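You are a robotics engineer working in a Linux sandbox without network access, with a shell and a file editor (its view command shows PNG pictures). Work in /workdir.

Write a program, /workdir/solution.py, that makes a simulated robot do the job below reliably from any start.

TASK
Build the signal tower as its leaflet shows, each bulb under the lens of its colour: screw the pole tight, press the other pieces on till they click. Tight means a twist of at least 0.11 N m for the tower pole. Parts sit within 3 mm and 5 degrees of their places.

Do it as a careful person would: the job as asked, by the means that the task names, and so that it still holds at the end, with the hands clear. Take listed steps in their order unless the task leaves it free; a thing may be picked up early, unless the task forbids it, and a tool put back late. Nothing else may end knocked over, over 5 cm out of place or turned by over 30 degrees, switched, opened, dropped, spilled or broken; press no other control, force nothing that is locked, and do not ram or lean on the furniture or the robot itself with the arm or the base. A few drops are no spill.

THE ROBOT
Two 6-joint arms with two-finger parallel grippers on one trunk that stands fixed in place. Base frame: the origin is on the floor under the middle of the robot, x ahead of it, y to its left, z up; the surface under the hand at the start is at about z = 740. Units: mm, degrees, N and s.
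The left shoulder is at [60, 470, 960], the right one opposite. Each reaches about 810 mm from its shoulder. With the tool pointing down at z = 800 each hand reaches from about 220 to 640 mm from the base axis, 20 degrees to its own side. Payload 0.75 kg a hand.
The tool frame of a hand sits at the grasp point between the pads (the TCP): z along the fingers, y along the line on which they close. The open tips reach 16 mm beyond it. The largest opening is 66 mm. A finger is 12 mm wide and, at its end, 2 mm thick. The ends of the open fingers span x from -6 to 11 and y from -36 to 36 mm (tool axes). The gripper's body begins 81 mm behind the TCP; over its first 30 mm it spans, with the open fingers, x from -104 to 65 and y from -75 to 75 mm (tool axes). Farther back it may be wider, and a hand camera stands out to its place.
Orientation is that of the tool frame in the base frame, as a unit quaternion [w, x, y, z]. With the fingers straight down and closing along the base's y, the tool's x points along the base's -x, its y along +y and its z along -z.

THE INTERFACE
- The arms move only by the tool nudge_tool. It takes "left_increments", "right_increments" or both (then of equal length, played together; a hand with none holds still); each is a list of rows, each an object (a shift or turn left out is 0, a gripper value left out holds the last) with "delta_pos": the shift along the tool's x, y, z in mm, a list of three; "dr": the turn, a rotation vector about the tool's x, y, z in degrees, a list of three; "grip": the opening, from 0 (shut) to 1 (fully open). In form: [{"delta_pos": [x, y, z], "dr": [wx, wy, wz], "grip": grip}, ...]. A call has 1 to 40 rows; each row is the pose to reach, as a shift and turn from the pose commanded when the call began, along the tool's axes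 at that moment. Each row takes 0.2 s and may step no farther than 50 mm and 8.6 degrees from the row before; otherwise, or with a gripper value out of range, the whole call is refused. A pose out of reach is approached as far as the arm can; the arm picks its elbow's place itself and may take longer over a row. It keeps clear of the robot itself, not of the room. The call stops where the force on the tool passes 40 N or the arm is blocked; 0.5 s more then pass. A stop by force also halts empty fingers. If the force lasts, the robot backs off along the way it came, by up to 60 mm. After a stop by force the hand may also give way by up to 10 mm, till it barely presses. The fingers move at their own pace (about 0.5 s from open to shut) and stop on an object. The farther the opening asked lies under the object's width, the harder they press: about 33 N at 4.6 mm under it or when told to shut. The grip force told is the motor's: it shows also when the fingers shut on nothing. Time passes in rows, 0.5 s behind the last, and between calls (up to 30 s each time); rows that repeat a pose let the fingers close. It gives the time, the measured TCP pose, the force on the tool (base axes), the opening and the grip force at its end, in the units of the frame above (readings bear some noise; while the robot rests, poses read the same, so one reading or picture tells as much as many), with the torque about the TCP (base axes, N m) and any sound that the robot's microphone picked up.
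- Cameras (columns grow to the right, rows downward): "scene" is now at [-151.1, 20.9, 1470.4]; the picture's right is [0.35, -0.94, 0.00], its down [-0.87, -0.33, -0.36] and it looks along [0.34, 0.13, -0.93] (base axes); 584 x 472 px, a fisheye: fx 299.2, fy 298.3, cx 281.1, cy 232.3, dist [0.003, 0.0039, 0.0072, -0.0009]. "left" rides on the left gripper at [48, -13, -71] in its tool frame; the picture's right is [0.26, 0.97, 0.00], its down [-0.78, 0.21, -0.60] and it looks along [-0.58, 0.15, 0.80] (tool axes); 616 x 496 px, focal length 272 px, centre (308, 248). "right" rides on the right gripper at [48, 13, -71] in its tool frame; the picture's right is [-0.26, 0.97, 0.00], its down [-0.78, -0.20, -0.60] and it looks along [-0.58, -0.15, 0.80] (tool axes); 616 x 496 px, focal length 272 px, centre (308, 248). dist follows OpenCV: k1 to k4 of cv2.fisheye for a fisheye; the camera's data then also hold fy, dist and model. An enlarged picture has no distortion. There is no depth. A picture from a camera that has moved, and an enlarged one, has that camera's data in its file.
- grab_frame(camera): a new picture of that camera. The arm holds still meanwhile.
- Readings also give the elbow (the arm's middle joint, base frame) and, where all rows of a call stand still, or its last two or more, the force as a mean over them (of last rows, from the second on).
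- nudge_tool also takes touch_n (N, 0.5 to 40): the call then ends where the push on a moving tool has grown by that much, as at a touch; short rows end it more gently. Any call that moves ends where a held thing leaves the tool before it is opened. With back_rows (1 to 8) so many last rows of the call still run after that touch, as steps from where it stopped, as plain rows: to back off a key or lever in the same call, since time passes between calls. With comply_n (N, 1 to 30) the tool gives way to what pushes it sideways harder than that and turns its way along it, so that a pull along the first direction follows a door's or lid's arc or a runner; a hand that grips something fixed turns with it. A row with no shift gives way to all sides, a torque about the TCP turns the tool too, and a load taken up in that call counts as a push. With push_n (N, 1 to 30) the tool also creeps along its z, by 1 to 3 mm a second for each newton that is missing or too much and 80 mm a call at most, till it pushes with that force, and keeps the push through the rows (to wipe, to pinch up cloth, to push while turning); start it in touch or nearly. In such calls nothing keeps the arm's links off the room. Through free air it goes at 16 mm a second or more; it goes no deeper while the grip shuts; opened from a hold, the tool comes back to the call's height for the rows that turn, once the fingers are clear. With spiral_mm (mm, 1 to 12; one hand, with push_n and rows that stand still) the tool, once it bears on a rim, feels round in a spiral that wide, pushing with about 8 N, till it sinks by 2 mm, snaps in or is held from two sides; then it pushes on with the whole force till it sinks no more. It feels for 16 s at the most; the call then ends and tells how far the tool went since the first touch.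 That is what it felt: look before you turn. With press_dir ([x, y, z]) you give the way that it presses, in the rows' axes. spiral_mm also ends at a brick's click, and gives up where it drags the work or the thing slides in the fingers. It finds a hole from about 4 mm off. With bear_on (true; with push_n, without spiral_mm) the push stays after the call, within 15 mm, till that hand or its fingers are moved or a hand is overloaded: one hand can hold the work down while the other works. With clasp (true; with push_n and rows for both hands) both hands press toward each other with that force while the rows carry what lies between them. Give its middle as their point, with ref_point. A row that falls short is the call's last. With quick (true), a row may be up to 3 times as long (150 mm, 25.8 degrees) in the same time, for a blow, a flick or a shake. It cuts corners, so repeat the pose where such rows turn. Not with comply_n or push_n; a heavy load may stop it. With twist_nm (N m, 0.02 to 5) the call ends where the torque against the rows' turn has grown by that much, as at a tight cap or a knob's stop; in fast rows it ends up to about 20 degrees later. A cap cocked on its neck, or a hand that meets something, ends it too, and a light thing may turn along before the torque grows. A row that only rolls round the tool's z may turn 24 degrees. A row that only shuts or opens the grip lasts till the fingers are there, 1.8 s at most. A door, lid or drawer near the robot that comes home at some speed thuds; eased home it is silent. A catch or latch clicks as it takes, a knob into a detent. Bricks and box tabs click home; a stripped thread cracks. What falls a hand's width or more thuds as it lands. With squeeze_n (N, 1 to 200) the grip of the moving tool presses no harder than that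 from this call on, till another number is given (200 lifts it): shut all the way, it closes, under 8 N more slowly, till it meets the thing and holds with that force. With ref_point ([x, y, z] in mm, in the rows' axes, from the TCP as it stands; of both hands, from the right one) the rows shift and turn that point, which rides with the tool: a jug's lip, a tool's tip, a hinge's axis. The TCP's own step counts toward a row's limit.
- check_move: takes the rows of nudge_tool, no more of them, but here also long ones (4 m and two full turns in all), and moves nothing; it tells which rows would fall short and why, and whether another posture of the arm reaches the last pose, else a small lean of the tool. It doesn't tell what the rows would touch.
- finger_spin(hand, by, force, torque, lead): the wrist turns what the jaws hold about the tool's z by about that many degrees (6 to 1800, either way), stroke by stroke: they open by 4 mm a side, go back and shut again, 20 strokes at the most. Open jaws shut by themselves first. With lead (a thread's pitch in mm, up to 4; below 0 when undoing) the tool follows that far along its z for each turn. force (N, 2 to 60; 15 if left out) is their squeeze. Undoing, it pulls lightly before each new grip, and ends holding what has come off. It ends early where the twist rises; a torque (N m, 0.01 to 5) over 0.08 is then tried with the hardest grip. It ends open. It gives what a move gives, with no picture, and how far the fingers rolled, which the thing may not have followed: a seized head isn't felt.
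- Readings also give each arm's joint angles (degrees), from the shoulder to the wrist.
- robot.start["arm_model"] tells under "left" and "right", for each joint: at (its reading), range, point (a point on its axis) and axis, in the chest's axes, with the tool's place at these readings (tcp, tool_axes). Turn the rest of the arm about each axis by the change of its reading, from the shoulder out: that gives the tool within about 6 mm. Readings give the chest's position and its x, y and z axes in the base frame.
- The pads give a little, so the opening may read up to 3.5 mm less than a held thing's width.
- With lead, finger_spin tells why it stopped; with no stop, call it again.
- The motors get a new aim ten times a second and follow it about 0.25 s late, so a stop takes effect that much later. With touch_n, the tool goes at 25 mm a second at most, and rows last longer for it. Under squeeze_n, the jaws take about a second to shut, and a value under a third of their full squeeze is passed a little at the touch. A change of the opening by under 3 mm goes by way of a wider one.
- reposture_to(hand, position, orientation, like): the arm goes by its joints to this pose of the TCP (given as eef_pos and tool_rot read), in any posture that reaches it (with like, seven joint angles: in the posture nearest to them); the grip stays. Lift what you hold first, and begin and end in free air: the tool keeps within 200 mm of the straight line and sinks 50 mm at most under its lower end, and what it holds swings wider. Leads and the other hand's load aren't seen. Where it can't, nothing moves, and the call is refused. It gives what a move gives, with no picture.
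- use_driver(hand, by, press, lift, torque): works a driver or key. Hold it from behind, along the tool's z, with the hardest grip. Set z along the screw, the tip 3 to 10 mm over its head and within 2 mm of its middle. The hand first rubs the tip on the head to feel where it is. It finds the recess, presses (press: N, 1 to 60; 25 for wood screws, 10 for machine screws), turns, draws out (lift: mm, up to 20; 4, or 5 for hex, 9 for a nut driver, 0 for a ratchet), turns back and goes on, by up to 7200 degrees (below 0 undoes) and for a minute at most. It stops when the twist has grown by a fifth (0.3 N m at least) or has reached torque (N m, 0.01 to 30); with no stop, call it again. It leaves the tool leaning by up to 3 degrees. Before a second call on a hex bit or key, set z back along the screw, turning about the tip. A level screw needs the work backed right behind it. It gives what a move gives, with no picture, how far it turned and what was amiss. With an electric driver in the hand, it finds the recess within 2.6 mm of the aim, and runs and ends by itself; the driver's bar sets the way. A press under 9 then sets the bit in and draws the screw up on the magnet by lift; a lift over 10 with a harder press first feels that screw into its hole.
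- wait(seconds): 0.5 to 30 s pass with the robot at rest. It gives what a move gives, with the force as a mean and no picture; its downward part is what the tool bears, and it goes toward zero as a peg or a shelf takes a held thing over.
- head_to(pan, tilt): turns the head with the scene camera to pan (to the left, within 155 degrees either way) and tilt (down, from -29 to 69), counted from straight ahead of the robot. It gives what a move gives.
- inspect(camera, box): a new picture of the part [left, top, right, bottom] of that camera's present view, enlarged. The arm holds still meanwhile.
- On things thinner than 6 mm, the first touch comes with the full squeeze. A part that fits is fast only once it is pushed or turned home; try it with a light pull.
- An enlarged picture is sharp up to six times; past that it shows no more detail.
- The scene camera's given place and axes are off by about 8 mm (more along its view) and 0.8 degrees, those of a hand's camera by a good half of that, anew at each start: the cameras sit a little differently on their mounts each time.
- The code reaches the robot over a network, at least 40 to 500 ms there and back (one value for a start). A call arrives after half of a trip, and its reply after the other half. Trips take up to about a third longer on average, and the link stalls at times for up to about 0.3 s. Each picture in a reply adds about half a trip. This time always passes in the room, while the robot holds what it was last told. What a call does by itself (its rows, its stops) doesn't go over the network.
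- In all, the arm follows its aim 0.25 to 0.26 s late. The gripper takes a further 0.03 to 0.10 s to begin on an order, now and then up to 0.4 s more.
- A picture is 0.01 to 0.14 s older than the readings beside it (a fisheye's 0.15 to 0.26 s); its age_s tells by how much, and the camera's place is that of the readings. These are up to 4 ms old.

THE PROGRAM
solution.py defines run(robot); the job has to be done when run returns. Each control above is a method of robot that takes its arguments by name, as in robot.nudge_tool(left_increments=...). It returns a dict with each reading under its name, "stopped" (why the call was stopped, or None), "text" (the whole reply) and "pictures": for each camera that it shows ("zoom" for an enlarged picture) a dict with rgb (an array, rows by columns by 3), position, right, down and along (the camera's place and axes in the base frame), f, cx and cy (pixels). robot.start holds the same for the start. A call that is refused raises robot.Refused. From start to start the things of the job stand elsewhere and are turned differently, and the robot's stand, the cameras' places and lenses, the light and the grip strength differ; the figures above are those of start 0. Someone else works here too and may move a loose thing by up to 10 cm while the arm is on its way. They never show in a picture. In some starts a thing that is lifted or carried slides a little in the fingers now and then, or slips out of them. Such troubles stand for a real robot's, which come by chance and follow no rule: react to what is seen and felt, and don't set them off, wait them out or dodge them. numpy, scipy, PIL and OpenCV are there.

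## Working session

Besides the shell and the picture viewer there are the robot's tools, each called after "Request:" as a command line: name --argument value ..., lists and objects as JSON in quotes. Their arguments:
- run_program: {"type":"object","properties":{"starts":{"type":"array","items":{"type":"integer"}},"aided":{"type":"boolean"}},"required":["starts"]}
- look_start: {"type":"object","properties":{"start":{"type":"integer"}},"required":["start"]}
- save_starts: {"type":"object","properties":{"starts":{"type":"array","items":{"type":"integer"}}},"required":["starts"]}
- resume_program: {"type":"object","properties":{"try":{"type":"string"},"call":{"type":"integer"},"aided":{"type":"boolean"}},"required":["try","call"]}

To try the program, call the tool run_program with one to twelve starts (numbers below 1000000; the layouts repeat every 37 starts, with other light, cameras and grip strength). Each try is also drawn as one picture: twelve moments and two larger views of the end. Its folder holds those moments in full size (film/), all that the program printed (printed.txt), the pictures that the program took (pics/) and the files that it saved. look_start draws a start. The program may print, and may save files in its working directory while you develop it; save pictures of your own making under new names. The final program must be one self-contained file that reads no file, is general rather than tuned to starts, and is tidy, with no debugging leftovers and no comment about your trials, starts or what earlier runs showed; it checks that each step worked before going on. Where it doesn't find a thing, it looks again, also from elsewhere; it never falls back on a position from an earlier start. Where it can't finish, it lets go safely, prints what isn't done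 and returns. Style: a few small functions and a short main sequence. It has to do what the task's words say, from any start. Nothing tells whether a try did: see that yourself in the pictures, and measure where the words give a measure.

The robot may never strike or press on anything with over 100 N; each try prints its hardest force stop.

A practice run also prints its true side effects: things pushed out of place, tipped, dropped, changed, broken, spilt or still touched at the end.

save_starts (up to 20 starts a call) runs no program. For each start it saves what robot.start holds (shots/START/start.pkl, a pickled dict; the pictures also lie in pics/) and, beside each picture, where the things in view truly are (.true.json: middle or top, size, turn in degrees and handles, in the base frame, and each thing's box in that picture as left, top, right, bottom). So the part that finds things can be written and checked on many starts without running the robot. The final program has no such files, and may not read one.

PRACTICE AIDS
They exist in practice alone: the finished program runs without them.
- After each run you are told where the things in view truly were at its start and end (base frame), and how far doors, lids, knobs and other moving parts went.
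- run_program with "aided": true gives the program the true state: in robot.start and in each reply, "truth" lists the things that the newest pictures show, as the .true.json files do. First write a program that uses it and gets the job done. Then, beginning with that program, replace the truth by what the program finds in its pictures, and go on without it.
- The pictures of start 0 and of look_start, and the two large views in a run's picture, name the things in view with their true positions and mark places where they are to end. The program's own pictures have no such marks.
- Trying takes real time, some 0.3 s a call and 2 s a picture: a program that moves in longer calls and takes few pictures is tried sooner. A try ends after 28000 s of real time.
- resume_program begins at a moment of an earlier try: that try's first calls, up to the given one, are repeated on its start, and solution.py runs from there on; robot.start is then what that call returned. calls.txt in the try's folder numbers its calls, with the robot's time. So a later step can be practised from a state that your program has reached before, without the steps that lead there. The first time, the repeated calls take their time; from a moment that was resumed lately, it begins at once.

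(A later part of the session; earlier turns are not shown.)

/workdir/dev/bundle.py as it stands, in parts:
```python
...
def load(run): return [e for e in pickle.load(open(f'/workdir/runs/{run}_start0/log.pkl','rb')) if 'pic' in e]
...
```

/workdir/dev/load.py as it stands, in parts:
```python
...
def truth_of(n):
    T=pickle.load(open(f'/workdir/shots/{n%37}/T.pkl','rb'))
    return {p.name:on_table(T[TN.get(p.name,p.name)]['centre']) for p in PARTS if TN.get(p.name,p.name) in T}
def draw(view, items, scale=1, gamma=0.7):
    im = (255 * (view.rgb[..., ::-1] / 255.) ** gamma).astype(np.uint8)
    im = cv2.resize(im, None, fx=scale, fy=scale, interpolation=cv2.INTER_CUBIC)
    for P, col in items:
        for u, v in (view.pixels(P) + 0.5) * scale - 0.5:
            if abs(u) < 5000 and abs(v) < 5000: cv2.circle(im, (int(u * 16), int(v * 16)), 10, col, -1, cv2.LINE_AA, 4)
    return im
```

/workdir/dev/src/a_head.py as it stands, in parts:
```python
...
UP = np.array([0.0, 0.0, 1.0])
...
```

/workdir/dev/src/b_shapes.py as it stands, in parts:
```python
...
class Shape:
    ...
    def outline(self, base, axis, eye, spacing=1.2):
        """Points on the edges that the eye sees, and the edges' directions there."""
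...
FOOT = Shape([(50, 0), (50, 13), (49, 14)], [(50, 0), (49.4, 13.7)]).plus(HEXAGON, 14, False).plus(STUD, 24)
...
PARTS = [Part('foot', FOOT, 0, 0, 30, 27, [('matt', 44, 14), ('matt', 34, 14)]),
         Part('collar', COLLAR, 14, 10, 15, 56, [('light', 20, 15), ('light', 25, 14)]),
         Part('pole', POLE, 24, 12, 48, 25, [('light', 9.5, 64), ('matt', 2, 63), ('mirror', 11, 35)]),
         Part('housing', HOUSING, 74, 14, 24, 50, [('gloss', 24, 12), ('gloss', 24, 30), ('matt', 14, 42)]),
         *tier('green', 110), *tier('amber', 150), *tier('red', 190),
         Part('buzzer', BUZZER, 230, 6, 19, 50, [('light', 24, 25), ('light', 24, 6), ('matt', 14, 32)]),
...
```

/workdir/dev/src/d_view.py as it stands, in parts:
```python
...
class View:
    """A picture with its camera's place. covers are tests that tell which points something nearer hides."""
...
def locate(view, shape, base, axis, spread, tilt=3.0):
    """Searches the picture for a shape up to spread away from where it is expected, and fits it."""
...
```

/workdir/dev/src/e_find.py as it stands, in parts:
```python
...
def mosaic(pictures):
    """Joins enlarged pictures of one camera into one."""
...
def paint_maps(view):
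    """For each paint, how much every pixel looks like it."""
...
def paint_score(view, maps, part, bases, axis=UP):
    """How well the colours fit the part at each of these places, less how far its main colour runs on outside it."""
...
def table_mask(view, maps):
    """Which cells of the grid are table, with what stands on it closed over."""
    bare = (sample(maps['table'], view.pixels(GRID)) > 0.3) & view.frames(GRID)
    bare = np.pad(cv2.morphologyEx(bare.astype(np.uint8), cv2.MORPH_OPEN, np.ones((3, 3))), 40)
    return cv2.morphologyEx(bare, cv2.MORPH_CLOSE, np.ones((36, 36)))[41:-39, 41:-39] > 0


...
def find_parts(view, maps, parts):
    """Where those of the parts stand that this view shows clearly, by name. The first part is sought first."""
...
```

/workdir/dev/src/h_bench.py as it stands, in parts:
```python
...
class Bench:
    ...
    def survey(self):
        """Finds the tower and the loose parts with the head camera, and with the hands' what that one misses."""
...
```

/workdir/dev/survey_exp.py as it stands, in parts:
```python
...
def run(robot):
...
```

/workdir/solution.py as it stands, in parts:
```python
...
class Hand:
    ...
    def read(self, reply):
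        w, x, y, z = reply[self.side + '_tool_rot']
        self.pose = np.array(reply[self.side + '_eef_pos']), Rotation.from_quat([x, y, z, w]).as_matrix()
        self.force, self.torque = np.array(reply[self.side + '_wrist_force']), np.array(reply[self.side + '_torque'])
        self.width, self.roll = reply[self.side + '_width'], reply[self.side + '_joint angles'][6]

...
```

```bash
cd /workdir; cat dev/src/h_bench.py dev/src/i_skills.py; cat dev/load.py; cat dev/det.py
```

```text
# ---------------------------------------------------------------- what is where

class Bench:
    """The hands, the places of the tower and the loose parts, and how many parts the tower has."""

    def __init__(self, robot):
        self.robot, self.hands = robot, [Hand(robot, side) for side in ('left', 'right')]
        self.places, self.built, self.leaflets = {}, 1, []
        self.offset, self.room = np.zeros(3), None  # from the head camera's places to the arms'; map of free table

    @property
    def tower(self):
        return PARTS[0]._replace(shape=tower_shape(self.built))

    @property
    def loose(self):
        return PARTS[self.built:]

    def posts(self, *without):
        """All that stands on the table as upright cylinders (x, y, radius, top)."""
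        posts = [(*self.places[part.name][:2], part.shape.radius, TABLE_Z + part.shape.height)
                 for part in self.loose if part.name in self.places and part.name not in without]
        if 'foot' in self.places and 'foot' not in without:
            posts += [(*self.places['foot'][:2], radius, TABLE_Z + height)
                      for radius, height in ((FOOT.radius, 14), (28, self.tower.shape.height))]
        return np.array(posts + [np.add(post, [*self.offset[:2], 0, 0]) for post in self.leaflets] + [(0, 0, 0, 0)])

    def room_at(self, points):
        """How far these points are from the table's edges and the leaflet."""
        return sample(self.room, ((points - self.offset - GRID[0, 0]) / CELL)[None, :, 1::-1])[0]

    def park(self, *hands):
        for hand in hands or self.hands:
            spot = np.array([300, 1.06 * hand.shoulder[1], TABLE_Z + 330])
            if distance(hand.aim[0], spot) > 15:
                travel(hand, (spot, tool_axes(0, 10)), self.posts(), grip=1)

    def only(self, hand):
        self.park(*[other for other in self.hands if other is not hand])

    def survey(self):
        """Finds the tower and the loose parts with the head camera, and with the hands' what that one misses."""
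        self.park()
        wide = self.robot.head_to(pan=0, tilt=55)['pictures'].get('scene') or self.robot.start['pictures']['scene']
        boxes = [np.tile([wide['cx'], wide['cy']], 2) + wide['f'] * np.array([x - 0.25, -0.34, x + 0.25, 0.16])
                 for x in (-0.4, 0, 0.4)]
        view = View(mosaic([self.robot.inspect(camera='scene', box=box.round().astype(int).tolist())['pictures']['zoom']
                            for box in boxes]))
        maps, wanted = paint_maps(view), [self.tower] + self.loose
        if self.room is None:
            table = table_mask(view, maps)
            self.room = cv2.distanceTransform(table.astype(np.uint8), cv2.DIST_L2, 5) * np.float32(CELL)
            self.leaflets = leaflet_posts(table)
        found = {name: place + self.offset for name, place in find_parts(view, maps, wanted).items()}
        self.places.update(found)
        missing = [part for part in wanted if part.name not in found]
        for spot in self.hiding_places(view.eye, missing):
            if missing:
                missing = self.look_from_hand(spot, missing)
        self.park()
        for part in missing:
            self.places.pop(part.name, None)

    def hiding_places(self, eye, missing):
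        """Where to look for parts that the head camera does not show: their last places, then all over the table."""
        last = [self.places[part.name] for part in missing if part.name in self.places]
        return last + [np.array([x, y, TABLE_Z]) for x in (400, 600) for y in (-200, 0, 200)]

    def look_from_hand(self, spot, missing):
        """Looks at the table round the spot with a hand's camera, and gives the parts that are still missing."""
        hand = min(self.hands, key=lambda one: one.radial(spot))
        self.only(hand)
        position = spot - 150 * unit((spot - hand.shoulder) * [1, 1, 0]) + 300 * UP
        travel(hand, (position, tool_axes(hand.heading(spot), 24)), self.posts(), grip=1)
        view = hand.look((spot, 150, 50))
        seen = find_parts(view, paint_maps(view), [self.tower] + self.loose)
        names = [part.name for part in missing]
        drifts = [self.places[name] - place for name, place in seen.items() if name in self.places and name not in names]
        drifts = [drift for drift in drifts if np.linalg.norm(drift) < 50] or [np.zeros(3)]
        self.places.update({name: seen[name] + np.median(drifts, axis=0) for name in names if name in seen})
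        return [part for part in missing if part.name not in seen]

    def place_of(self, part):
        if part.name not in self.places:
            raise Trouble(f'the {part.name} is nowhere to be seen')
        return self.places[part.name]


# ---------------------------------------------------------------- picking up and setting down

GOOD_FIT = 0.33


def spot_upright(hand, part, base, spread):
    """Finds an upright part near base with the hand's camera, levels the hand by it and gives its place."""
    view = hand.look((base - 0.5 * spread * UP, part.shape.radius + spread + 6, part.shape.height + spread))
    fit = locate(view, part.shape, base, UP, spread, 3.0 if spread > 15 else 1.5)
    if fit.score < GOOD_FIT or angle_between(fit.axis, UP) > 9:
        raise Trouble(f'the {part.name} is not where it was')
    return hand.level_by(fit)


def close_on(bench, hand, part, axes):
    """Steers the hand round the part and shuts it; gives the command and the reading from before the grip."""
    base = bench.place_of(part)
    bench.only(hand)
    travel(hand, approach(grasp_pose(part, base, axes)), bench.posts(), grip=1)
    for spread, gap in ((35, part.shape.height - part.hold + 22), (10, 12), (6, 0)):
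        base = spot_upright(hand, part, base, spread)
        hand.settle(raised(grasp_pose(part, base, axes), gap), tries=1 if spread > 10 else 3)
    neutral = hand.aim, hand.read[0]
    hand.note_held(base, UP)
    hand.grip(0, squeeze_n=200)
    if abs(hand.width + 1 - part.width) > 4:
        raise Trouble(f'the fingers missed the {part.name}')
    hand.load = part
    return neutral


def check_load(hand, view):
    """Sees anew how the part sits in the fingers."""
    fit = locate(view, hand.load.shape, *hand.held, 9)
    if fit.score < GOOD_FIT or hand.width < hand.load.width - 6:
        raise Trouble(f'the {hand.load.name} is not in the fingers as it should be')
    hand.note_held(fit.base, fit.axis)


def pick(bench, hand, part, axes):
    close_on(bench, hand, part, axes)
    del bench.places[part.name]
    hand.rise(65)
    check_load(hand, hand.look((hand.held[0] - 8 * UP, part.shape.radius + 14, part.shape.height + 16)))


def carrying(hand, base, axes):
    """The pose, near to these axes, that holds the load upright with its base there."""
    axes = align(axes @ hand.grasped[1], UP) @ axes
    return base - axes @ hand.grasped[0], axes


def set_down(bench, hand, spot, axes):
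    part = hand.load
    travel(hand, carrying(hand, spot + 45 * UP, axes), bench.posts())
    hand.settle(carrying(hand, spot + 18 * UP, axes), tries=2, tolerance=2)
    neutral = hand.aim, hand.read[0]
    target = hand.aim
    for _ in range(7):
        before, target = hand.read[0][2], raised(target, -7)
        hand.press(target, 0)
        if before - hand.read[0][2] < 2.5 and hand.held[0][2] < TABLE_Z + 12:
            break
    hand.let_go(neutral)
    bench.places[part.name] = spot
    hand.rise(70)


def free_spots(bench, part, keep_off):
    """Places on the table, nearest first, with room for the part and the fingers and not on the foot's way."""
    spots = GRID[::5, ::5].reshape(-1, 3) + bench.offset
    posts = bench.posts(part.name)
    room = (distance(spots[:, None, :2], posts[:, :2]) - posts[:, 2]).min(1) - part.shape.radius
    good = (room > 32) & (bench.room_at(spots) > 60) & (np.abs(spots[:, 1]) < 380) & (spots[:, 0] < 600)
    return spots[good & (way_distance(spots, *keep_off) > 115) & (distance(spots, keep_off[1]) > 160)]


def way_distance(points, start, end):
    along = np.clip((points - start) @ (end - start) / max(distance(start, end) ** 2, 1), 0, 1)
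    return distance(points, start + np.multiply.outer(along, end - start))


def mounting_plan(bench, part, place, site):
    posts = bench.posts(part.name, 'foot')
    posts = np.vstack([posts, (*site[:2], 50, TABLE_Z + 14), (*site[:2], 28, TABLE_Z + part.seat + safe_gap(part) - 22)])
    return plan_grasp(bench.hands, part, place, posts, lambda hand, lean: mounting_cost(hand, part, site, lean))


def move_aside(bench, part, site):
    """Moves a part to a free place that is off the foot's way to the site, and from which it is easy to mount."""
    place, posts, best = bench.place_of(part), bench.posts(part.name), (np.inf, None, None)
    spots = free_spots(bench, part, (bench.place_of(PARTS[0]), site))
    builders = [hand for hand in bench.hands if min(mounting_cost(hand, part, site, lean) for lean in (0, 16, 32)) < 5]
    reach = np.min([np.abs(hand.radial(spots) - 450) for hand in builders or bench.hands], axis=0)
    order = np.argsort(distance(spots, place) + 3 * np.maximum(reach - 100, 0))
    for spot in spots[order[:60:4]]:
        if best[0] < 6:
            break
        plan = plan_grasp(bench.hands, part, place, posts,
                          lambda hand, lean: 0.05 * abs(lean - 8) + best_grasp(hand, part, spot, lean, posts, 8)[0])
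        if plan.cost < best[0]:
            best = min(best, (plan.cost + mounting_plan(bench, part, spot, site).cost, plan, spot), key=lambda b: b[0])
    _, plan, spot = best
    if plan is None:
        raise Trouble(f'there is no way to move the {part.name} aside')
    pick(bench, plan.hand, part, plan.axes)
    set_down(bench, plan.hand, spot, best_grasp(plan.hand._replace_load(), part, spot, plan.lean, posts)[1])


import pickle,sys,glob,os,time
for f in sorted(glob.glob('/workdir/dev/src/*.py')): exec(compile(open(f).read(),f,'exec'))
sys.path.insert(0,'/workdir/dev'); from mont import mont
np.set_printoptions(suppress=True,precision=1,linewidth=220)
TN={'foot':'tower foot','collar':'foot collar','pole':'tower pole','housing':'terminal housing','buzzer':'tower buzzer','cover':'top cover'}
def truth_of(n):
    T=pickle.load(open(f'/workdir/shots/{n%37}/T.pkl','rb'))
    return {p.name:on_table(T[TN.get(p.name,p.name)]['centre']) for p in PARTS if TN.get(p.name,p.name) in T}
def draw(view, items, scale=1, gamma=0.7):
    im = (255 * (view.rgb[..., ::-1] / 255.) ** gamma).astype(np.uint8)
    im = cv2.resize(im, None, fx=scale, fy=scale, interpolation=cv2.INTER_CUBIC)
    for P, col in items:
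        for u, v in (view.pixels(P) + 0.5) * scale - 0.5:
            if abs(u) < 5000 and abs(v) < 5000: cv2.circle(im, (int(u * 16), int(v * 16)), 10, col, -1, cv2.LINE_AA, 4)
    return im
exec(open('/workdir/dev/load.py').read())
ims=[]
_loc=locate; rec=[]
def locate(view,shape,base,*a):
    f=_loc(view,shape,base,*a); rec.append((shape,f)); return f
for f in sorted(glob.glob(sys.argv[1]+'*/survey.pkl')):
    n=int(f.split('start')[1].split('/')[0]); d=pickle.load(open(f,'rb')); T=truth_of(n); t0=time.time(); rec.clear()
    V=View(mosaic(d['tiles'])); F=find_parts(V,PARTS); maps=paint_maps(V)
    off=np.median([F[k]-T[k] for k in F if k in T],0); 
    bad={k:(F[k]-T[k]-off)[:2] for k in F if k in T and distance(F[k]-off,T[k])>8}
    wrong=[(round(ft.score,2),[p.name for p in PARTS if p.shape is sh][0][-4:]) for sh,ft in rec if ft.score>.36 and min(distance(ft.base[:2],(T[p.name]+off)[:2]) if p.name in T else 99 for p in PARTS if p.shape is sh)>15]
    print(n,'%.1fs'%(time.time()-t0),off[:2],'missing',[p.name for p in PARTS if p.name not in F],'bad',bad,'col',' '.join('%.2f'%paint_score(V,maps,p,F[p.name][None])[0] for p in PARTS if p.name in F),'wrong',wrong)
    if len(ims)<2:
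        M=table_mask(V,maps); edge=M&~(cv2.erode(M.astype('uint8'),np.ones((3,3)))>0)
        ims.append(draw(V,[(GRID[edge],(255,0,255))]+[(p.shape.outline(F[p.name],UP,V.eye)[0],(0,0,255)) for p in PARTS if p.name in F]))
mont(ims,2,'pics/a.png',900)
```

```bash
cd /workdir; cat dev/act1.py; echo ------; cat dev/e7.py; echo -----; cat dev/e8.py
```

```text
PAD = np.array([1.0, 0, 4.0])
HG = dict(lens=27, housing=24, buzzer=19, bulb=19, pole=48, collar=15, cover=15, foot=29)
def align(a, b):
    c = np.cross(a, b); s = np.linalg.norm(c)
    return rotvec(c / max(s, 1e-9) * np.arctan2(s, a @ b))
def deg(R): return Rot.from_matrix(R).as_rotvec(degrees=True)
class Hand(Arm):
    def __init__(s, robot, h):
        super().__init__(robot, h); s.chain = Chain(robot, h) if 'arm_model' in robot.start else None
        s.E = np.eye(3); s.mount = None; s.sgn = 1 if h == 'left' else -1
    def calib(s):
        pic = s.robot.grab_frame(camera=s.h)['pictures'][s.h]
        s.mount, q = calibrate([(pic, s.w)], nominal_mount(s.h)); print(s.h, 'mount', round(q, 2), s.mount[0].round(1))
    def rows(s, poses, grip=None, **kw):
        start = s.cp, s.cR
        r = super().rows(poses, grip, **kw)
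        if 'reach' in r['text']:
            s.show('RESYNC'); s.cp, s.cR = s.p.copy(), s.R.copy()
        LOG.append(dict(tag='move', h=s.h, p=s.p, R=s.R, q=s.q, cp=s.cp, cR=s.cR, f=s.f, tq=s.tq, kw=kw, stopped=r['stopped'], text=r['text'], start=start, poses=poses))
        return r
    def call(s, name, **kw):
        r = getattr(s.robot, name)(**kw); s.take(r); s.cp, s.cR = s.p.copy(), s.R.copy(); return r
    def repost(s, p, R):
        q = Rot.from_matrix(R).as_quat()
        s.call('reposture_to', hand=s.h, position=[float(v) for v in p], orientation=[float(v) for v in q[[3, 0, 1, 2]]]); s.cp, s.cR = np.array(p, float), R; s.show('repost')
    def unload(s):
        for _ in range(4):
            if s.f[2] < 3: break
            s.to(s.cp + UP * (s.f[2] + 1) * 1.3, step=6)
        s.cp, s.cR = s.p.copy(), s.R.copy()
    def pose(s, p, lean, roll=0):
        return tool_R(heading(s.h, p), lean) @ rotvec([0, 0, np.radians(roll)])
    def swing(s, p, R, **kw):
        a, b = s.cp - SH[s.h], np.array(p, float) - SH[s.h]
        ha, hb = np.arctan2(a[1], a[0]), np.arctan2(b[1], b[0])
        a, b = rotvec(-ha * UP) @ a, rotvec(-hb * UP) @ b
        Ra, Rb = rotvec(-ha * UP) @ s.cR, rotvec(-hb * UP) @ R; w = Rot.from_matrix(Rb @ Ra.T).as_rotvec()
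        n = int(max(1, np.ceil((np.linalg.norm(b - a) + abs(hb - ha) * max(a[0], b[0])) / 40), np.ceil(np.degrees(np.linalg.norm(w) + abs(hb - ha)) / 8)))
        poses = []
        for t in np.arange(1, n + 1) / n:
            Z = rotvec((ha + t * (hb - ha)) * UP); poses.append((SH[s.h] + Z @ (a + t * (b - a)), Z @ rotvec(w * t) @ Ra))
        return s.rows(poses, **kw)
    def travel(s, p, R, high, **kw):
        def eased(p, R):
            axis = np.cross(unit((p - SH[s.h]) * [1, 1, 0]), UP)
            while np.linalg.norm(p - 199.7 * R[:, 2] - SH[s.h]) > 588: R = rotvec(np.radians(1) * axis) @ R
            return p, R
        if s.cp[2] < high - 5: s.to(*eased(np.r_[s.cp[:2], high], s.cR))
        s.swing(*eased(np.r_[p[:2], max(high, p[2])], R), **kw)
        if p[2] < high: s.to(p, R)
    def look(s, tag, box=None):
        pic, truth = snap(s.robot, s.h, tag, [s], box); LOG[-1]['mount'] = s.mount; s.truth = truth
        return View(pic, s.mount, s.w)
    def step(s, p, R=None, **kw):
        """shift the command by what is missing"""
        R = s.R if R is None else R
        return s.to(s.cp + p - s.p, R @ s.R.T @ s.cR, **kw)
    def settle(s, p, R, tol=1.0, n=5):
        for _ in range(n):
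            s.step(p, R)
            if np.linalg.norm((p - s.p) * [1, 1, 0.5]) < tol: break
    def gaze(s, tag, target, dist=200, elev=25, k=60):
        R = s.pose(target, 54 - elev); d = R @ s.mount[1][:, 2]
        p = target - d * dist - R @ s.mount[0]
        if np.linalg.norm(p - s.cp) > 3: s.swing(p, R)
        u, v = View({'rgb': np.zeros((9, 9, 3), np.uint8), 'position': [0, 0, 0], 'right': [1, 0, 0], 'down': [0, 1, 0], 'along': [0, 0, 1], 'f': 272.4, 'cx': 308, 'cy': 248}, s.mount).pixels(s.R.T @ (target - s.p))
        return s.look(tag, [u - k * 1.24, v - k, u + k * 1.24, v + k])
def tr(A, *names):
    return ' '.join('%s %s tilt %s yaw %s|' % (n.split()[-1], t['foot_top_z'] and (t['centre'][:2] + t['foot_top_z']), t['tilt'], t['yaw']) for n in names for t in [A.truth.get(n)] if t)
def pick(A, name, xy, lean, squeeze=None, high=900, roll=0, lift=60):
    rise = lift
    kind = name.split()[-1]; S = SHAPES[kind]; base = np.r_[xy[:2], 740.]
    Rg = A.pose(base, lean, roll)
    A.travel(base + UP * (HG[kind] + 60) - Rg @ PAD, Rg, high, grip=1)
    b, a = A.R.T @ (base - A.p), A.R.T @ UP
    for k, lift in enumerate((30, 8, 0)):
        V = A.look(f'{name} pick{k}')
        b, a, sc, sd = locate(V, S, b, a, *((30, 15) if k == 0 else (6, 6)))
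        E = align(A.R @ a, UP); bw = A.p + E @ A.R @ b
        A.settle(bw + UP * (HG[kind] + lift) - Rg @ PAD, E.T @ Rg, tol=1.5, n=(1, 2, 3)[k])
        b, a = (E @ A.R).T @ (bw - A.p), (E @ A.R).T @ UP
        print(name, k, 'score', round(sc, 2), 'E', deg(E).round(1), 'base', bw.round(1), 'pad off', (b + a * HG[kind] - PAD).round(1))
    A.E = E; A.Rg = Rg
    A.to(A.cp, grip=0, hold=4, **({'squeeze_n': squeeze} if squeeze else {})); A.show('shut')
    if not rise: return
    A.to(A.cp + UP * rise)
    V = A.look(f'{name} held'); b2, a2, sc, sd = locate(V, S, b, a, 5, 5)
    print('held', sc.round(2), (b2 - b).round(1), np.degrees(np.cross(a, a2)).round(1), tr(A, name))
    A.held = (b2, a2)
def hover(A, name, base, rise, gaps, high=900, under='foot'):
    """bring the held part over the axis of the part standing at base; rise: height of its seat above base"""
    S = SHAPES[name.split()[-1]]; hb, ha = A.held
    Rg = rotvec(np.radians(heading(A.h, base)) * UP) @ rotvec(-np.radians(heading(A.h, A.cp)) * UP) @ A.E @ A.R
    Rg = align(Rg @ ha, UP) @ Rg; E = A.E
    A.travel(base + UP * (rise + gaps[0]) - Rg @ hb, E.T @ Rg, high)
    b, a = (E @ A.R).T @ (base - A.p), (E @ A.R).T @ UP
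    for k, gap_ in enumerate(gaps[1:] + [None]):
        V = A.look(f'{name} hover{k}')
        hb, ha, hsc, hsd = fit(V, S, hb, ha, 1, 1, reaches=(2, 1.5, 1, 1))
        V.bodies = [(S, hb, ha)]
        b, a, sc, sd = locate(V, SHAPES[under], b, a, *((25, 15) if k == 0 else (6, 6)))
        E = align(A.R @ a, UP); bw = A.p + E @ A.R @ b
        print(name, 'hover', k, 'sc', hsc.round(2), sc.round(2), 'sd', sd.round(2), 'E', deg(E).round(1), 'base', bw.round(1), 'off', (E @ A.R @ (hb - b) - UP * rise).round(1), 'tilt', deg(align(UP, E @ A.R @ ha)).round(1), tr(A, name, 'tower foot'))
        if gap_ is None: break
        Rg = align(Rg @ ha, UP) @ Rg
        A.settle(bw + UP * (rise + gap_) - Rg @ hb, E.T @ Rg, tol=1.0, n=1 if k == 0 else 3)
        b, a = (E @ A.R).T @ (bw - A.p), (E @ A.R).T @ UP
    A.E, A.held = E, (hb, ha)
    return bw

KP = np.array([43, 265, 227, 78, 37, 10.4])
def bend(A, force):
    J = A.chain.fk(A.q[K6])[2]
    return J @ np.degrees(J[:3].T @ force * 180 / np.pi / 1000 / KP)
def lean_on(A, drop, f0, f1, rate=3, hold=1, **kw):
    p, R = A.cp, A.cR; n = int(np.ceil(abs(drop) / rate)); poses = [(p - UP * drop * (i + 1) / n, R) for i in range(n)]; p = p - UP * drop
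    d = bend(A, -UP * (f1 - f0)); n = int(np.ceil(abs(f1 - f0) / (3 if f1 > f0 else 8)))
    poses += [(p + d[:3] * t, rotvec(np.radians(d[3:] * t)) @ R) for t in np.arange(1, n + 1) / n]
    return A.rows(poses + poses[-1:] * hold, **kw)
def relax(A, **kw):
    A.to(A.p + UP * 4, A.R, step=12, turn=2, **kw)
def offset(p, R, d): return p + d[:3], rotvec(np.radians(d[3:])) @ R
def rollz(a): return rotvec([0, 0, np.radians(a)])
def pile(*items):
    prof, rings = [], []
    items = [it for k, it in enumerate(items) if it[0] != 'bulb' or k == len(items) - 1]
    for k, (kind, z) in enumerate(items):
        top = items[k + 1][1] if k + 1 < len(items) else 1e9
        S = SHAPES[kind]; r0 = S['profile'][0][0]
        part = [(r, h + z) for r, h in S['profile'] if h + z < top - 0.01 or top > 1e8]
        if top < 1e8: part.append((np.interp(top - z - 0.02, *np.array(S['profile']).T[::-1]), top - 0.01))
        prof = [q for q in prof if q[1] < z] + part
        rings += [(r, h + z) for r, h in S['rings'] if h + z < top - 0.5 or (top < 1e8 and items[k + 1][0] == 'bulb' and r > 10)]
    return dict(profile=prof, rings=rings)
def park(A):
    p = np.array([300, 330 * A.sgn, 1060]); A.travel(p, A.pose(p, 10), max(A.cp[2], 1000), grip=1)
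------
def run(robot):
    L, R = Hand(robot, 'left'), Hand(robot, 'right')
    for A in (L, R): A.mount = MOUNT0[A.h]; A.chain = Chain(type('X', (), {'start': ARM0}), A.h)
    T = {k: np.array(v) for k, v in {'green bulb': [308, -198], 'green lens': [299, 83], 'amber bulb': [359, 260], 'amber lens': [279, -32], 'red bulb': [381, 139], 'red lens': [289, -313], 'tower buzzer': [433, -333], 'top cover': [296, 224]}.items()}
    try:
        p = np.array([260, -200, 950.]); R.repost(p, R.pose(p, 10)); park(R); park(L)
        site = np.array([391, -14, 740.])
        def side(B, tag, z, *names):
            B.gaze(tag, site + UP * z, 250, 30 if z < 200 else 18, 50); print(tag, tr(B, *names))
        def sight(A, shape, z, lean):
            A.travel(site + UP * (z + 40), A.pose(site, lean), 740 + z + 60, grip=1)
            b, a, sc, sd = locate(A.look('sight'), SHAPES[shape], A.R.T @ (site - A.p), A.R.T @ UP, 15, 10)
            E = align(A.R @ a, UP); seen = A.p + E @ A.R @ b; print('sight', sc.round(2), sd.round(1), seen.round(1), deg(E).round(1), tr(A, 'tower foot')); return seen
        stack_ = [('foot', 0), ('pole', 24), ('housing', 74)]
        def put(A, B, name, lean, seat, depth):
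            SHAPES['tower'] = pile(*stack_); top = SHAPES['tower']['profile'][-1][1]
            seen = sight(A, 'tower', top, lean)
            pick(A, name, T[name], lean, high=740 + top + 60)
            hover(A, name, seen, seat + depth, [top - seat - depth + 20, 12, 3], under='tower', high=740 + top + 70)
            side(B, 'over', seat, name); A.show('over')
            r = lean_on(A, 3 + depth, 0, 3); A.show('p3'); side(B, 'p3', seat, name)
            for f0, f1 in ((3, 7), (7, 12), (12, 18), (18, 26)):
                if 'heard' in r['text']: break
                r = lean_on(A, 0, f0, f1); A.show(f'p{f1}'); side(B, f'p{f1}', seat, name)
            relax(A); A.to(A.cp, grip=1, hold=2); A.show('open'); A.to(A.cp + UP * 50); park(A); side(B, 'done', seat, name, 'foot collar', 'tower foot'); park(B)
            stack_.append((name.split()[-1], seat)); dump()
        put(R, L, 'green bulb', 10, 117, 8)
        put(L, R, 'green lens', 14, 111.5, 5.5)
        put(L, R, 'amber bulb', 12, 159, 8)
        put(R, L, 'amber lens', 15, 153.5, 5.5)
        put(L, R, 'red bulb', 18, 201, 8)
        put(R, L, 'red lens', 8, 195.5, 5.5)
        put(R, L, 'tower buzzer', 15, 237.5, 5.5)
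    finally:
        dump()
-----
def park(A):
    p = np.array([300, 330 * A.sgn, 1060]); A.travel(p, A.pose(p, 10), max(A.cp[2], 1000), grip=1)
def sight(A, site, lean, tag='foot'):
    A.travel(site + UP * 75, A.pose(site, lean), 900, grip=1)
    b, a, sc, sd = locate(A.look(tag), SHAPES['foot'], A.R.T @ (site - A.p), A.R.T @ UP)
    E = align(A.R @ a, UP); seen = A.p + E @ A.R @ b; print('foot', sc.round(2), seen.round(1), deg(E).round(1), tr(A, 'tower foot')); return seen, E
def run(robot):
    L, R = Hand(robot, 'left'), Hand(robot, 'right')
    T = {t['name']: np.array(t['centre']) for t in robot.start['truth']}
    try:
        robot.head_to(pan=0, tilt=55)
        for A in (L, R): park(A); A.calib()
        site = np.array([395, -5, 740.])
        pick(R, 'tower foot', T['tower foot'], 0, lift=0)
        goal = np.r_[site[:2], R.p[2]]; Rg = R.E.T @ R.pose(site, 0); R.to(R.cp + UP * 15)
        R.to(R.cp + goal - R.p, Rg, step=8); R.show('dragged')
        for k in range(3):
            if np.linalg.norm((goal - R.p)[:2]) < 8: break
            R.to(R.cp + (goal - R.p) * [1, 1, 0], step=8); R.show('dragged')
        relax(R); R.show('relaxed'); R.to(R.cp, grip=1, hold=2); R.show('open')
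        seen, E = sight(R, site, 0); site = np.r_[R.truth['tower foot']['centre'][:2], 740]
        side = lambda tag, z, *names: (L.gaze(tag, site + UP * z, 300, 30, 45), print(tag, tr(L, *names, 'tower foot')))
        pick(R, 'foot collar', T['foot collar'], 0)
        hover(R, 'foot collar', seen, 14, [45, 28, 14])
        lean_on(R, 14, 0, 10); R.show('p10'); side('collar', 25, 'foot collar')
        lean_on(R, 0, 10, 22); R.show('p22'); side('collar', 25, 'foot collar')
        relax(R); R.show('relaxed'); R.to(R.cp, grip=1, hold=2); R.show('open'); R.to(R.cp + UP * 80); side('collar done', 25, 'foot collar')
        pick(R, 'tower pole', T['tower pole'], 0)
        seen = hover(R, 'tower pole', seen, 36, [45, 20, 4])
        lean_on(R, 9, 0, 4); R.show('p4'); side('pole', 35, 'tower pole')
        relax(R)
        p = np.array([300, 170, 930]); L.swing(p, L.pose(p, 20))
        side = lambda tag, z, *names: (L.gaze(tag, site + UP * z, 360, 30, 40), print(tag, tr(L, *names, 'tower foot')))
        def roll(by, step=24, **kw):
            n = int(np.ceil(abs(by) / step))
            return R.rows([(R.cp, R.cR @ rotvec([0, 0, np.radians(by * (i + 1) / n)])) for i in range(n)], **kw)
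        for k in range(9):
            r = roll(135 - R.q[6], 15, twist_nm=0.1); R.show('turned')
            side('turned', 35, 'tower pole', 'foot collar')
            if r['stopped']: break
            R.to(np.r_[R.p[:2], R.cp[2]], grip=0.65, hold=1)
            roll(-135 - R.q[6])
            R.to(R.cp, grip=0, hold=3); R.show('shut')
    finally:
        dump()
```

```bash
cd /workdir; cat dev/lib0.py | head -150; cat dev/survey_exp.py; cat dev/mont.py; ls runs | tail -30; ls runs/019_start0 runs/019_start0/pics
```

```text
import numpy as np, cv2, pickle, json, time
from scipy.spatial.transform import Rotation as Rot
UP = np.array([0, 0, 1.0])
def quat_to_R(q):
    return Rot.from_quat([q[1], q[2], q[3], q[0]]).as_matrix()
def rotvec(v):
    return Rot.from_rotvec(v).as_matrix()
def project(cam, P):
    d = np.atleast_2d(P) - cam['position']
    x, y, z = d @ cam['right'], d @ cam['down'], d @ cam['along']
    if cam.get('model') == 'fisheye':
        r = np.hypot(x, y); th = np.arctan2(r, z); k = cam['dist']
        td = th * (1 + k[0]*th**2 + k[1]*th**4 + k[2]*th**6 + k[3]*th**8)
        s = td / np.maximum(r, 1e-9)
        return np.stack([cam['cx'] + cam['f']*x*s, cam['cy'] + cam['fy']*y*s], -1)
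    return np.stack([cam['cx'] + cam['f']*x/z, cam['cy'] + cam['f']*y/z], -1)
def tool_R(heading, lean):
    """Tool whose fingers point down, leaning by lean (deg) toward heading (deg)."""
    return Rot.from_euler('ZY', [heading, -lean], degrees=True).as_matrix() @ np.diag([-1.0, 1.0, -1.0])
SH = {'left': np.array([60, 470, 960.]), 'right': np.array([60, -470, 960.])}
def heading(h, p):
    return np.degrees(np.arctan2(p[1]-SH[h][1], p[0]-SH[h][0]))
LOG = []
class Arm:
    def __init__(s, robot, h):
        s.robot, s.h = robot, h
        s.take(robot.start); s.cp, s.cR = s.p.copy(), s.R.copy()
    def take(s, r):
        h = s.h
        s.r = r; s.p = np.array(r[h+'_eef_pos']); s.R = quat_to_R(r[h+'_tool_rot'])
        s.f = np.array(r[h+'_wrist_force']); s.tq = np.array(r[h+'_torque']); s.q = np.array(r[h+'_joint angles']); s.w = r[h+'_width']
    def rows(s, poses, grip=None, **kw):
        rows = []
        for p, R in poses:
            row = {'delta_pos': [float(v) for v in s.cR.T @ (p - s.cp)], 'dr': [float(v) for v in Rot.from_matrix(s.cR.T @ R).as_rotvec(degrees=True)]}
            if grip is not None: row['grip'] = grip
            rows.append(row)
        r = s.robot.nudge_tool(**{s.h+'_increments': rows}, **kw)
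        s.take(r); s.cp, s.cR = np.array(poses[-1][0], float), poses[-1][1]
        if r['stopped'] or 'push_n' in kw:
            s.cp, s.cR = s.p.copy(), s.R.copy()
        return r
    def to(s, p, R=None, step=35, turn=7, hold=0, **kw):
        p = np.array(p, float); R = s.cR if R is None else R
        w = Rot.from_matrix(R @ s.cR.T).as_rotvec()
        n = int(max(1, np.ceil(np.linalg.norm(p-s.cp)/step), np.ceil(np.degrees(np.linalg.norm(w))/turn)))
        return s.rows([(s.cp+(p-s.cp)*(i+1)/n, rotvec(w*(i+1)/n) @ s.cR) for i in range(n)] + [(p, R)]*hold, **kw)
    def show(s, tag=''):
        e = Rot.from_matrix(s.R @ s.cR.T).as_rotvec(degrees=True)
        extra = [l for l in s.r['text'].split('\n') if not l.startswith(('t:', 'left_', 'right_', 'chest', 'head pan', 'left joints', 'right joints', 'stops so far'))]
        print(tag, s.h, 't', s.r['t'], 'p', s.p.round(1), 'err', (s.p-s.cp).round(1), e.round(1), 'F', s.f, 'T', s.tq, 'w', s.w, s.r[s.h+'_grip_force'], 'q', s.q[[0,1,3,4,5,6]], [e[:170] for e in extra] or '')
def snap(robot, cam, tag, arms=(), box=None):
    r = robot.grab_frame(camera=cam) if box is None else robot.inspect(camera=cam, box=[int(v) for v in box])
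    pic = r['pictures'][cam if box is None else 'zoom']
    LOG.append(dict(tag=tag, cam=cam, pic=pic, truth=r.get('truth'), arms={a.h: dict(p=a.p, R=a.R, q=a.q, cp=a.cp, cR=a.cR, w=a.w, f=a.f) for a in arms}))
    return pic, {t['name']: t for t in (r.get('truth') or [])}
def dump():
    pickle.dump(LOG, open('log.pkl', 'wb'))
np.set_printoptions(suppress=True, linewidth=250)
class Chain:
    def __init__(s, robot, h):
        m = robot.start['arm_model'][h]; k = [0, 1, 3, 4, 5, 6]
        s.at = np.array(m['at'])[k]; s.pt = np.array(m['point'])[k] + robot.start['chest position']
        s.ax = np.array(m['axis'])[k]; s.ax /= np.linalg.norm(s.ax, axis=1)[:, None]
        s.tcp = np.array(m['tcp']) + robot.start['chest position']; s.R0 = Rot.from_matrix(np.array(m['tool_axes']).T).as_matrix()
    def fk(s, q):
        R, t = np.eye(3), np.zeros(3); A, P = [], []
        for i in range(6):
            A.append(R @ s.ax[i]); P.append(R @ s.pt[i] + t)
            Q = rotvec(s.ax[i]*np.radians(q[i]-s.at[i]))
            t = t + R @ (s.pt[i] - Q @ s.pt[i]); R = R @ Q
        p = R @ s.tcp + t; A, P = np.array(A), np.array(P)
        return p, R @ s.R0, np.vstack([np.cross(A, p-P).T*np.pi/180, A.T])
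K6 = [0, 1, 3, 4, 5, 6]
def gap(p1, R1, p0, R0):
    return np.r_[p1-p0, Rot.from_matrix(R1 @ R0.T).as_rotvec(degrees=True)]
import pickle
def fisheye_pixels(pic, points):
    x, y, z = ((points - pic['position']) @ np.column_stack([pic['right'], pic['down'], pic['along']])).T
    r = np.hypot(x, y); th = np.arctan2(r, z)
    bent = th * np.polyval(np.r_[pic['dist'][::-1], 1], th ** 2) / r
    return np.column_stack([pic['cx'] + pic['f'] * x * bent, pic['cy'] + pic['fy'] * y * bent])
def run(robot):
    out = dict(start={k: robot.start['pictures'][k] for k in ('left', 'right')}, w0={k: robot.start[k + '_width'] for k in ('left', 'right')}, park={}, w={}, tiles=[])
    hands = [Hand(robot, s) for s in ('left', 'right')]
    for h in hands:
        q = joints_for(h.shoulder, *h.pose); p, R = linkage(h.shoulder, q)[2]
        assert distance(p, h.pose[0]) < 1e-3 and np.abs(R - h.pose[1]).max() < 1e-6
        h.park(); out['park'][h.side] = robot.grab_frame(camera=h.side)['pictures'][h.side]; out['w'][h.side] = h.width
    robot.head_to(pan=0, tilt=55)
    r = robot.grab_frame(camera='scene'); wide = out['wide'] = r['pictures']['scene']; out['truth'] = r.get('truth')
    for x0, x1 in ((215, 490), (450, 760)):
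        for y0, y1 in ((-480, -120), (-180, 180), (120, 480)):
            uv = fisheye_pixels(wide, np.array([[x, y, z] for x in (x0, x1) for y in (y0, y1) for z in (740, 795)]))
            box = np.r_[uv.min(0), uv.max(0)].round().astype(int).tolist()
            r = robot.inspect(camera='scene', box=box); out['tiles'].append(r['pictures']['zoom'])
    pickle.dump(out, open('survey.pkl', 'wb'))
import sys,cv2,glob,numpy as np
def mont(ims,cols,out,size=None):
    H=size or max(i.shape[0] for i in ims); W=size or max(i.shape[1] for i in ims)
    if size:
        ims=[cv2.resize(i,None,fx=size/max(i.shape[:2]),fy=size/max(i.shape[:2]),interpolation=cv2.INTER_AREA) for i in ims]
        H=max(i.shape[0] for i in ims); W=max(i.shape[1] for i in ims)
    rows=(len(ims)+cols-1)//cols
    M=np.zeros((rows*H,cols*W,3),np.uint8)
    for k,i in enumerate(ims):
        M[k//cols*H:k//cols*H+i.shape[0],k%cols*W:k%cols*W+i.shape[1]]=i
    cv2.imwrite(out,M)
if __name__=='__main__':
    fs=sys.argv[3:]
    ims=[]
    for f in fs:
        im=cv2.imread(f); cv2.putText(im,f.split('/')[-1][:-4],(4,18),0,0.6,(0,255,255),2); ims.append(im)
    mont(ims,int(sys.argv[1]),'/workdir/pics/a.png',int(sys.argv[2]) or None)
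007_start0
007_start13
007_start19
007_start2
007_start4
007_start8
008_start0
008_start9
009_start0
010_start0
011_start0
012_start0
013_start0
014_start0
015_start0
016_start0
017_start0
018_start0
019_start0
019_start1
019_start10
019_start11
019_start2
019_start3
019_start4
019_start5
019_start6
019_start7
019_start8
019_start9
runs/019_start0:
calls.txt
film
film.png
pics
printed.txt
solution.py
survey.pkl

runs/019_start0/pics:
000_left.json
000_left.png
000_right.json
000_right.png
000_scene.json
000_scene.png
003_left.json
003_left.png
007_right.json
007_right.png
009_scene.json
009_scene.png
010_zoom.json
010_zoom.png
011_zoom.json
011_zoom.png
012_zoom.json
012_zoom.png
013_zoom.json
013_zoom.png
014_zoom.json
014_zoom.png
015_zoom.json
015_zoom.png
```

View /workdir/start0/pics/000_scene.png

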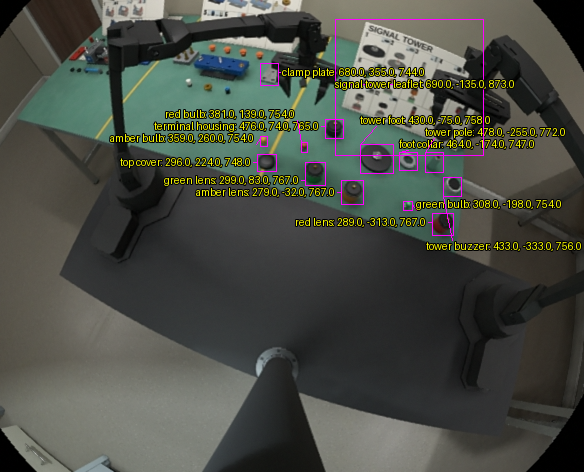

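```bash
cd /workdir; sed -i 's/V=View(mosaic(d\[.tiles.\])); F=find_parts(V,PARTS); maps=paint_maps(V)/V=View(mosaic(d["tiles"])); maps=paint_maps(V); F=find_parts(V,maps,PARTS)/' dev/det.py; python dev/det.py runs/019; cat dev/m0.py | head -c 1500; cat runs/019_start0/calls.txt | cut -c1-200
```

```text
0 10.0s [14.1  6.8] missing [] bad {} col 0.92 0.90 0.79 0.81 0.65 0.63 0.68 0.63 0.69 0.67 0.70 0.70 wrong [(np.float64(0.44), 'llar'), (np.float64(0.48), 'over')]
1 10.7s [-3.9 25.4] missing ['green bulb'] bad {} col 0.95 0.80 0.91 0.82 0.67 0.60 0.74 0.70 0.72 0.69 0.84 wrong [(np.float64(0.46), 'llar'), (np.float64(0.38), 'zzer'), (np.float64(0.5), 'over'), (np.float64(0.39), 'bulb'), (np.float64(0.36), 'bulb')]
10 9.2s [ 11.2 -16.4] missing [] bad {} col 0.78 0.82 0.88 0.69 0.62 0.70 0.74 0.78 0.66 0.74 0.73 0.89 wrong [(np.float64(0.41), 'sing'), (np.float64(0.39), 'zzer'), (np.float64(0.48), 'over')]
11 11.6s [-9.7 10.2] missing [] bad {} col 0.96 0.80 0.80 0.76 0.64 0.71 0.69 0.76 0.67 0.79 0.73 0.88 wrong [(np.float64(0.59), 'over')]
2 17.7s [ 3. -8.] missing ['foot'] bad {} col 0.79 0.79 0.74 0.63 0.70 0.67 0.76 0.66 0.79 0.78 0.84 wrong [(np.float64(0.39), 'llar'), (np.float64(0.37), 'zzer')]
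3 10.3s [ -5.4 -10.8] missing [] bad {} col 0.93 0.79 0.74 0.77 0.60 0.67 0.61 0.76 0.60 0.71 0.76 0.89 wrong [(np.float64(0.4), 'llar'), (np.float64(0.39), 'zzer'), (np.float64(0.6), 'over')]
4 11.9s [-4.  17.4] missing [] bad {} col 0.92 0.88 0.79 0.68 0.61 0.73 0.72 0.68 0.63 0.78 0.75 0.78 wrong [(np.float64(0.38), 'zzer'), (np.float64(0.65), 'over')]
5 11.0s [6.4 0.6] missing [] bad {} col 0.92 0.77 0.87 0.79 0.67 0.59 0.70 0.73 0.70 0.75 0.75 0.90 wrong [(np.float64(0.47), 'llar'), (np.float64(0.45), 'over'), (np.float64(0.48), 'over')]
6 10.1s [-0.7 -1.1] missing [] bad {} col 0.91 0.75 0.75 0.59 0.65 0.69 0.58 0.76 0.68 0.79 0.75 0.87 wrong [(np.float64(0.43), 'sing'), (np.float64(0.5), 'over')]
8 10.6s [ -7.5 -17.1] missing [] bad {'cover': array([-7.6, -4.9]), 'housing': array([-8.2, -3.4])} col 0.96 0.82 0.75 0.70 0.63 0.70 0.69 0.75 0.66 0.67 0.75 0.88 wrong [(np.float64(0.42), 'llar')]
9 11.7s [-5.4 -8. ] missing [] bad {} col 0.95 0.75 0.79 0.73 0.64 0.54 0.66 0.75 0.68 0.74 0.73 0.90 wrong [(np.float64(0.64), 'over')]
MOUNT0 = {'right': (np.array([41.377, 16.045, -72.401]), np.array([[-0.255493, -0.7767, -0.575727], [0.96681, -0.206216, -0.150844], [-0.001563, -0.595158, 0.803607]])), 'left': (np.array([52.019, -12.85, -72.792]), np.array([[0.259864, -0.772712, -0.579126], [0.965642, 0.206413, 0.157889], [-0.002464, -0.600258, 0.799803]]))}
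ARM0 = {'arm_model': {'left': {'at': [43.67, 20.78, 0.0, 82.02, 0.04, 77.89, 43.55], 'range': [[-175.0, 175.0], [-104.0, 70.0], [0.0, 0.0], [2.0, 178.0], [-175.0, 175.0], [-105.0, 126.0], [-175.0, 175.0]], 'point': [[60.0, 470.0, -48.0], [60.0, 470.0, 0.0], [60.0, 470.0, 0.0], [177.3, 358.1, 259.3], [318.4, 223.4, 215.0], [388.9, 156.1, 192.9], [387.9, 156.9, 88.1]], 'axis': [[0.0, 0.0, -1.0], [0.6905, 0.7234, 0.0], [0.0, 0.0, 0.0], [0.6905, 0.7234, 0.0], [-0.7054, 0.6733, 0.2215], [0.6904, 0.7235, -0.0007], [0.0092, -0.0078, 0.9999]], 'slides': [False, False, False, False, False, False, False], 'tcp': [387.1, 157.6, -6.8], 'tool_axes': [[-1.0, 0.0011, 0.0084], [0.0012, 1.0, 0.0078], [-0.0084, 0.0078, -0.9999]]}, 'right': {'at': [50.09, 6.25, 0.0, 77.55, 0.07, 96.67, 50.01], 'range': [[-175.0, 175.0], [-104.0, 70.0], [0.0, 0.0], [2.0, 178.0], [-175.0, 175.0], [-105.0, 126.0], [-175.0, 175.0]], 'point': [[60.0, -470.0, -48.1], [60.0, -470.0, 0.0], [60.0, -470.0, 0.0], [118.9, -399.5, 291.7], [246.5, -247.0, 313.3], [310.3, -170.8, 324.1], [309.6, -171.3, 219.4]], 'axis': [[0.0, 0.0, 1.0], [-0.7671, 0.6415, 0.0], [0.0, 0.0, 0.0], [-0.7671, 0.6415, 0.0], [1 1.4 s nudge_tool
2 4.1 s nudge_tool
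3 4.2 s grab_frame
4 5.2 s nudge_tool
5 7.8 s nudge_tool
6 8.0 s grab_frame
7 9.4 s head_to
8 9.6 s grab_frame
9 9.8 s inspect
10 10.0 s inspect
11 10.2 s inspect
12 10.4 s inspect
13 10.6 s inspect
14 10.8 s inspect
```

```bash
cd /workdir; cat > dev/t1.py <<'E'
exec(open('/workdir/dev/load.py').read())
d=pickle.load(open('runs/019_start2/survey.pkl','rb')); T=truth_of(2)
V=View(mosaic(d['tiles'])); maps=paint_maps(V)
M=table_mask(V,maps); spots=GRID[M]
p=PARTS[0]; off=np.array([3,-8,0])
print(T['foot'], paint_score(V,maps,p,(T['foot']+off)[None]))
sc=paint_score(V,maps,p,spots); k=np.argsort(-sc)[:5]; print(spots[k],sc[k].round(2))
f=locate(V,FOOT,spots[k[0]],UP,8,1.0); print(f)
f2=locate(V,FOOT,T['foot']+off,UP,8,1.0); print(f2)
edge=M&~(cv2.erode(M.astype('uint8'),np.ones((3,3)))>0)
cv2.imwrite('pics/a.png',draw(V,[(GRID[edge],(255,0,255)),(FOOT.outline(f.base,f.axis,V.eye)[0],(0,0,255))]))
import cProfile; cProfile.run('find_parts(V,maps,PARTS)',sort='cumtime',filename='/tmp/p.out')
import pstats; pstats.Stats('/tmp/p.out').sort_stats('tottime').print_stats(12)
E
python dev/t1.py | cut -c1-170
```

```text
[430.  75. 740.] [0.8]
[[448.  64. 740.]
 [448.  68. 740.]
 [448.  72. 740.]
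 [448.  60. 740.]
 [444.  64. 740.]] [0.9 0.9 0.9 0.9 0.9]
Fit(base=array([445.4,  68.4, 737. ]), axis=array([-0., -0.,  1.]), score=np.float64(0.31746548134064245))
Fit(base=array([437.9,  67. , 732.9]), axis=array([0., 0., 1.]), score=np.float64(0.7022085934541009))
Mon Dec 21 17:52:03 2026    /tmp/p.out

         1031660 function calls (1023223 primitive calls) in 14.796 seconds

   Ordered by: internal time
   List reduced from 201 to 12 due to restriction <12>

   ncalls  tottime  percall  cumtime  percall filename:lineno(function)
     2054    3.754    0.002    6.428    0.003 /workdir/dev/src/b_shapes.py:27(hides)
    28714    2.402    0.000    2.402    0.000 {method 'reduce' of 'numpy.ufunc' objects}
    14537    0.885    0.000    0.885    0.000 /workdir/dev/src/d_view.py:17(pixels)
    14022    0.682    0.000    0.682    0.000 {built-in method numpy.array}
      896    0.606    0.001    1.982    0.002 /workdir/dev/src/d_view.py:36(edges)
      932    0.586    0.001    4.271    0.005 /workdir/dev/src/b_shapes.py:38(outline)
      896    0.504    0.001    4.271    0.005 /workdir/dev/src/d_view.py:47(pose_step)
     1884    0.465    0.000    0.465    0.000 {remap}
      896    0.334    0.000    0.789    0.001 /workdir/dev/src/d_view.py:80(contrast)
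```

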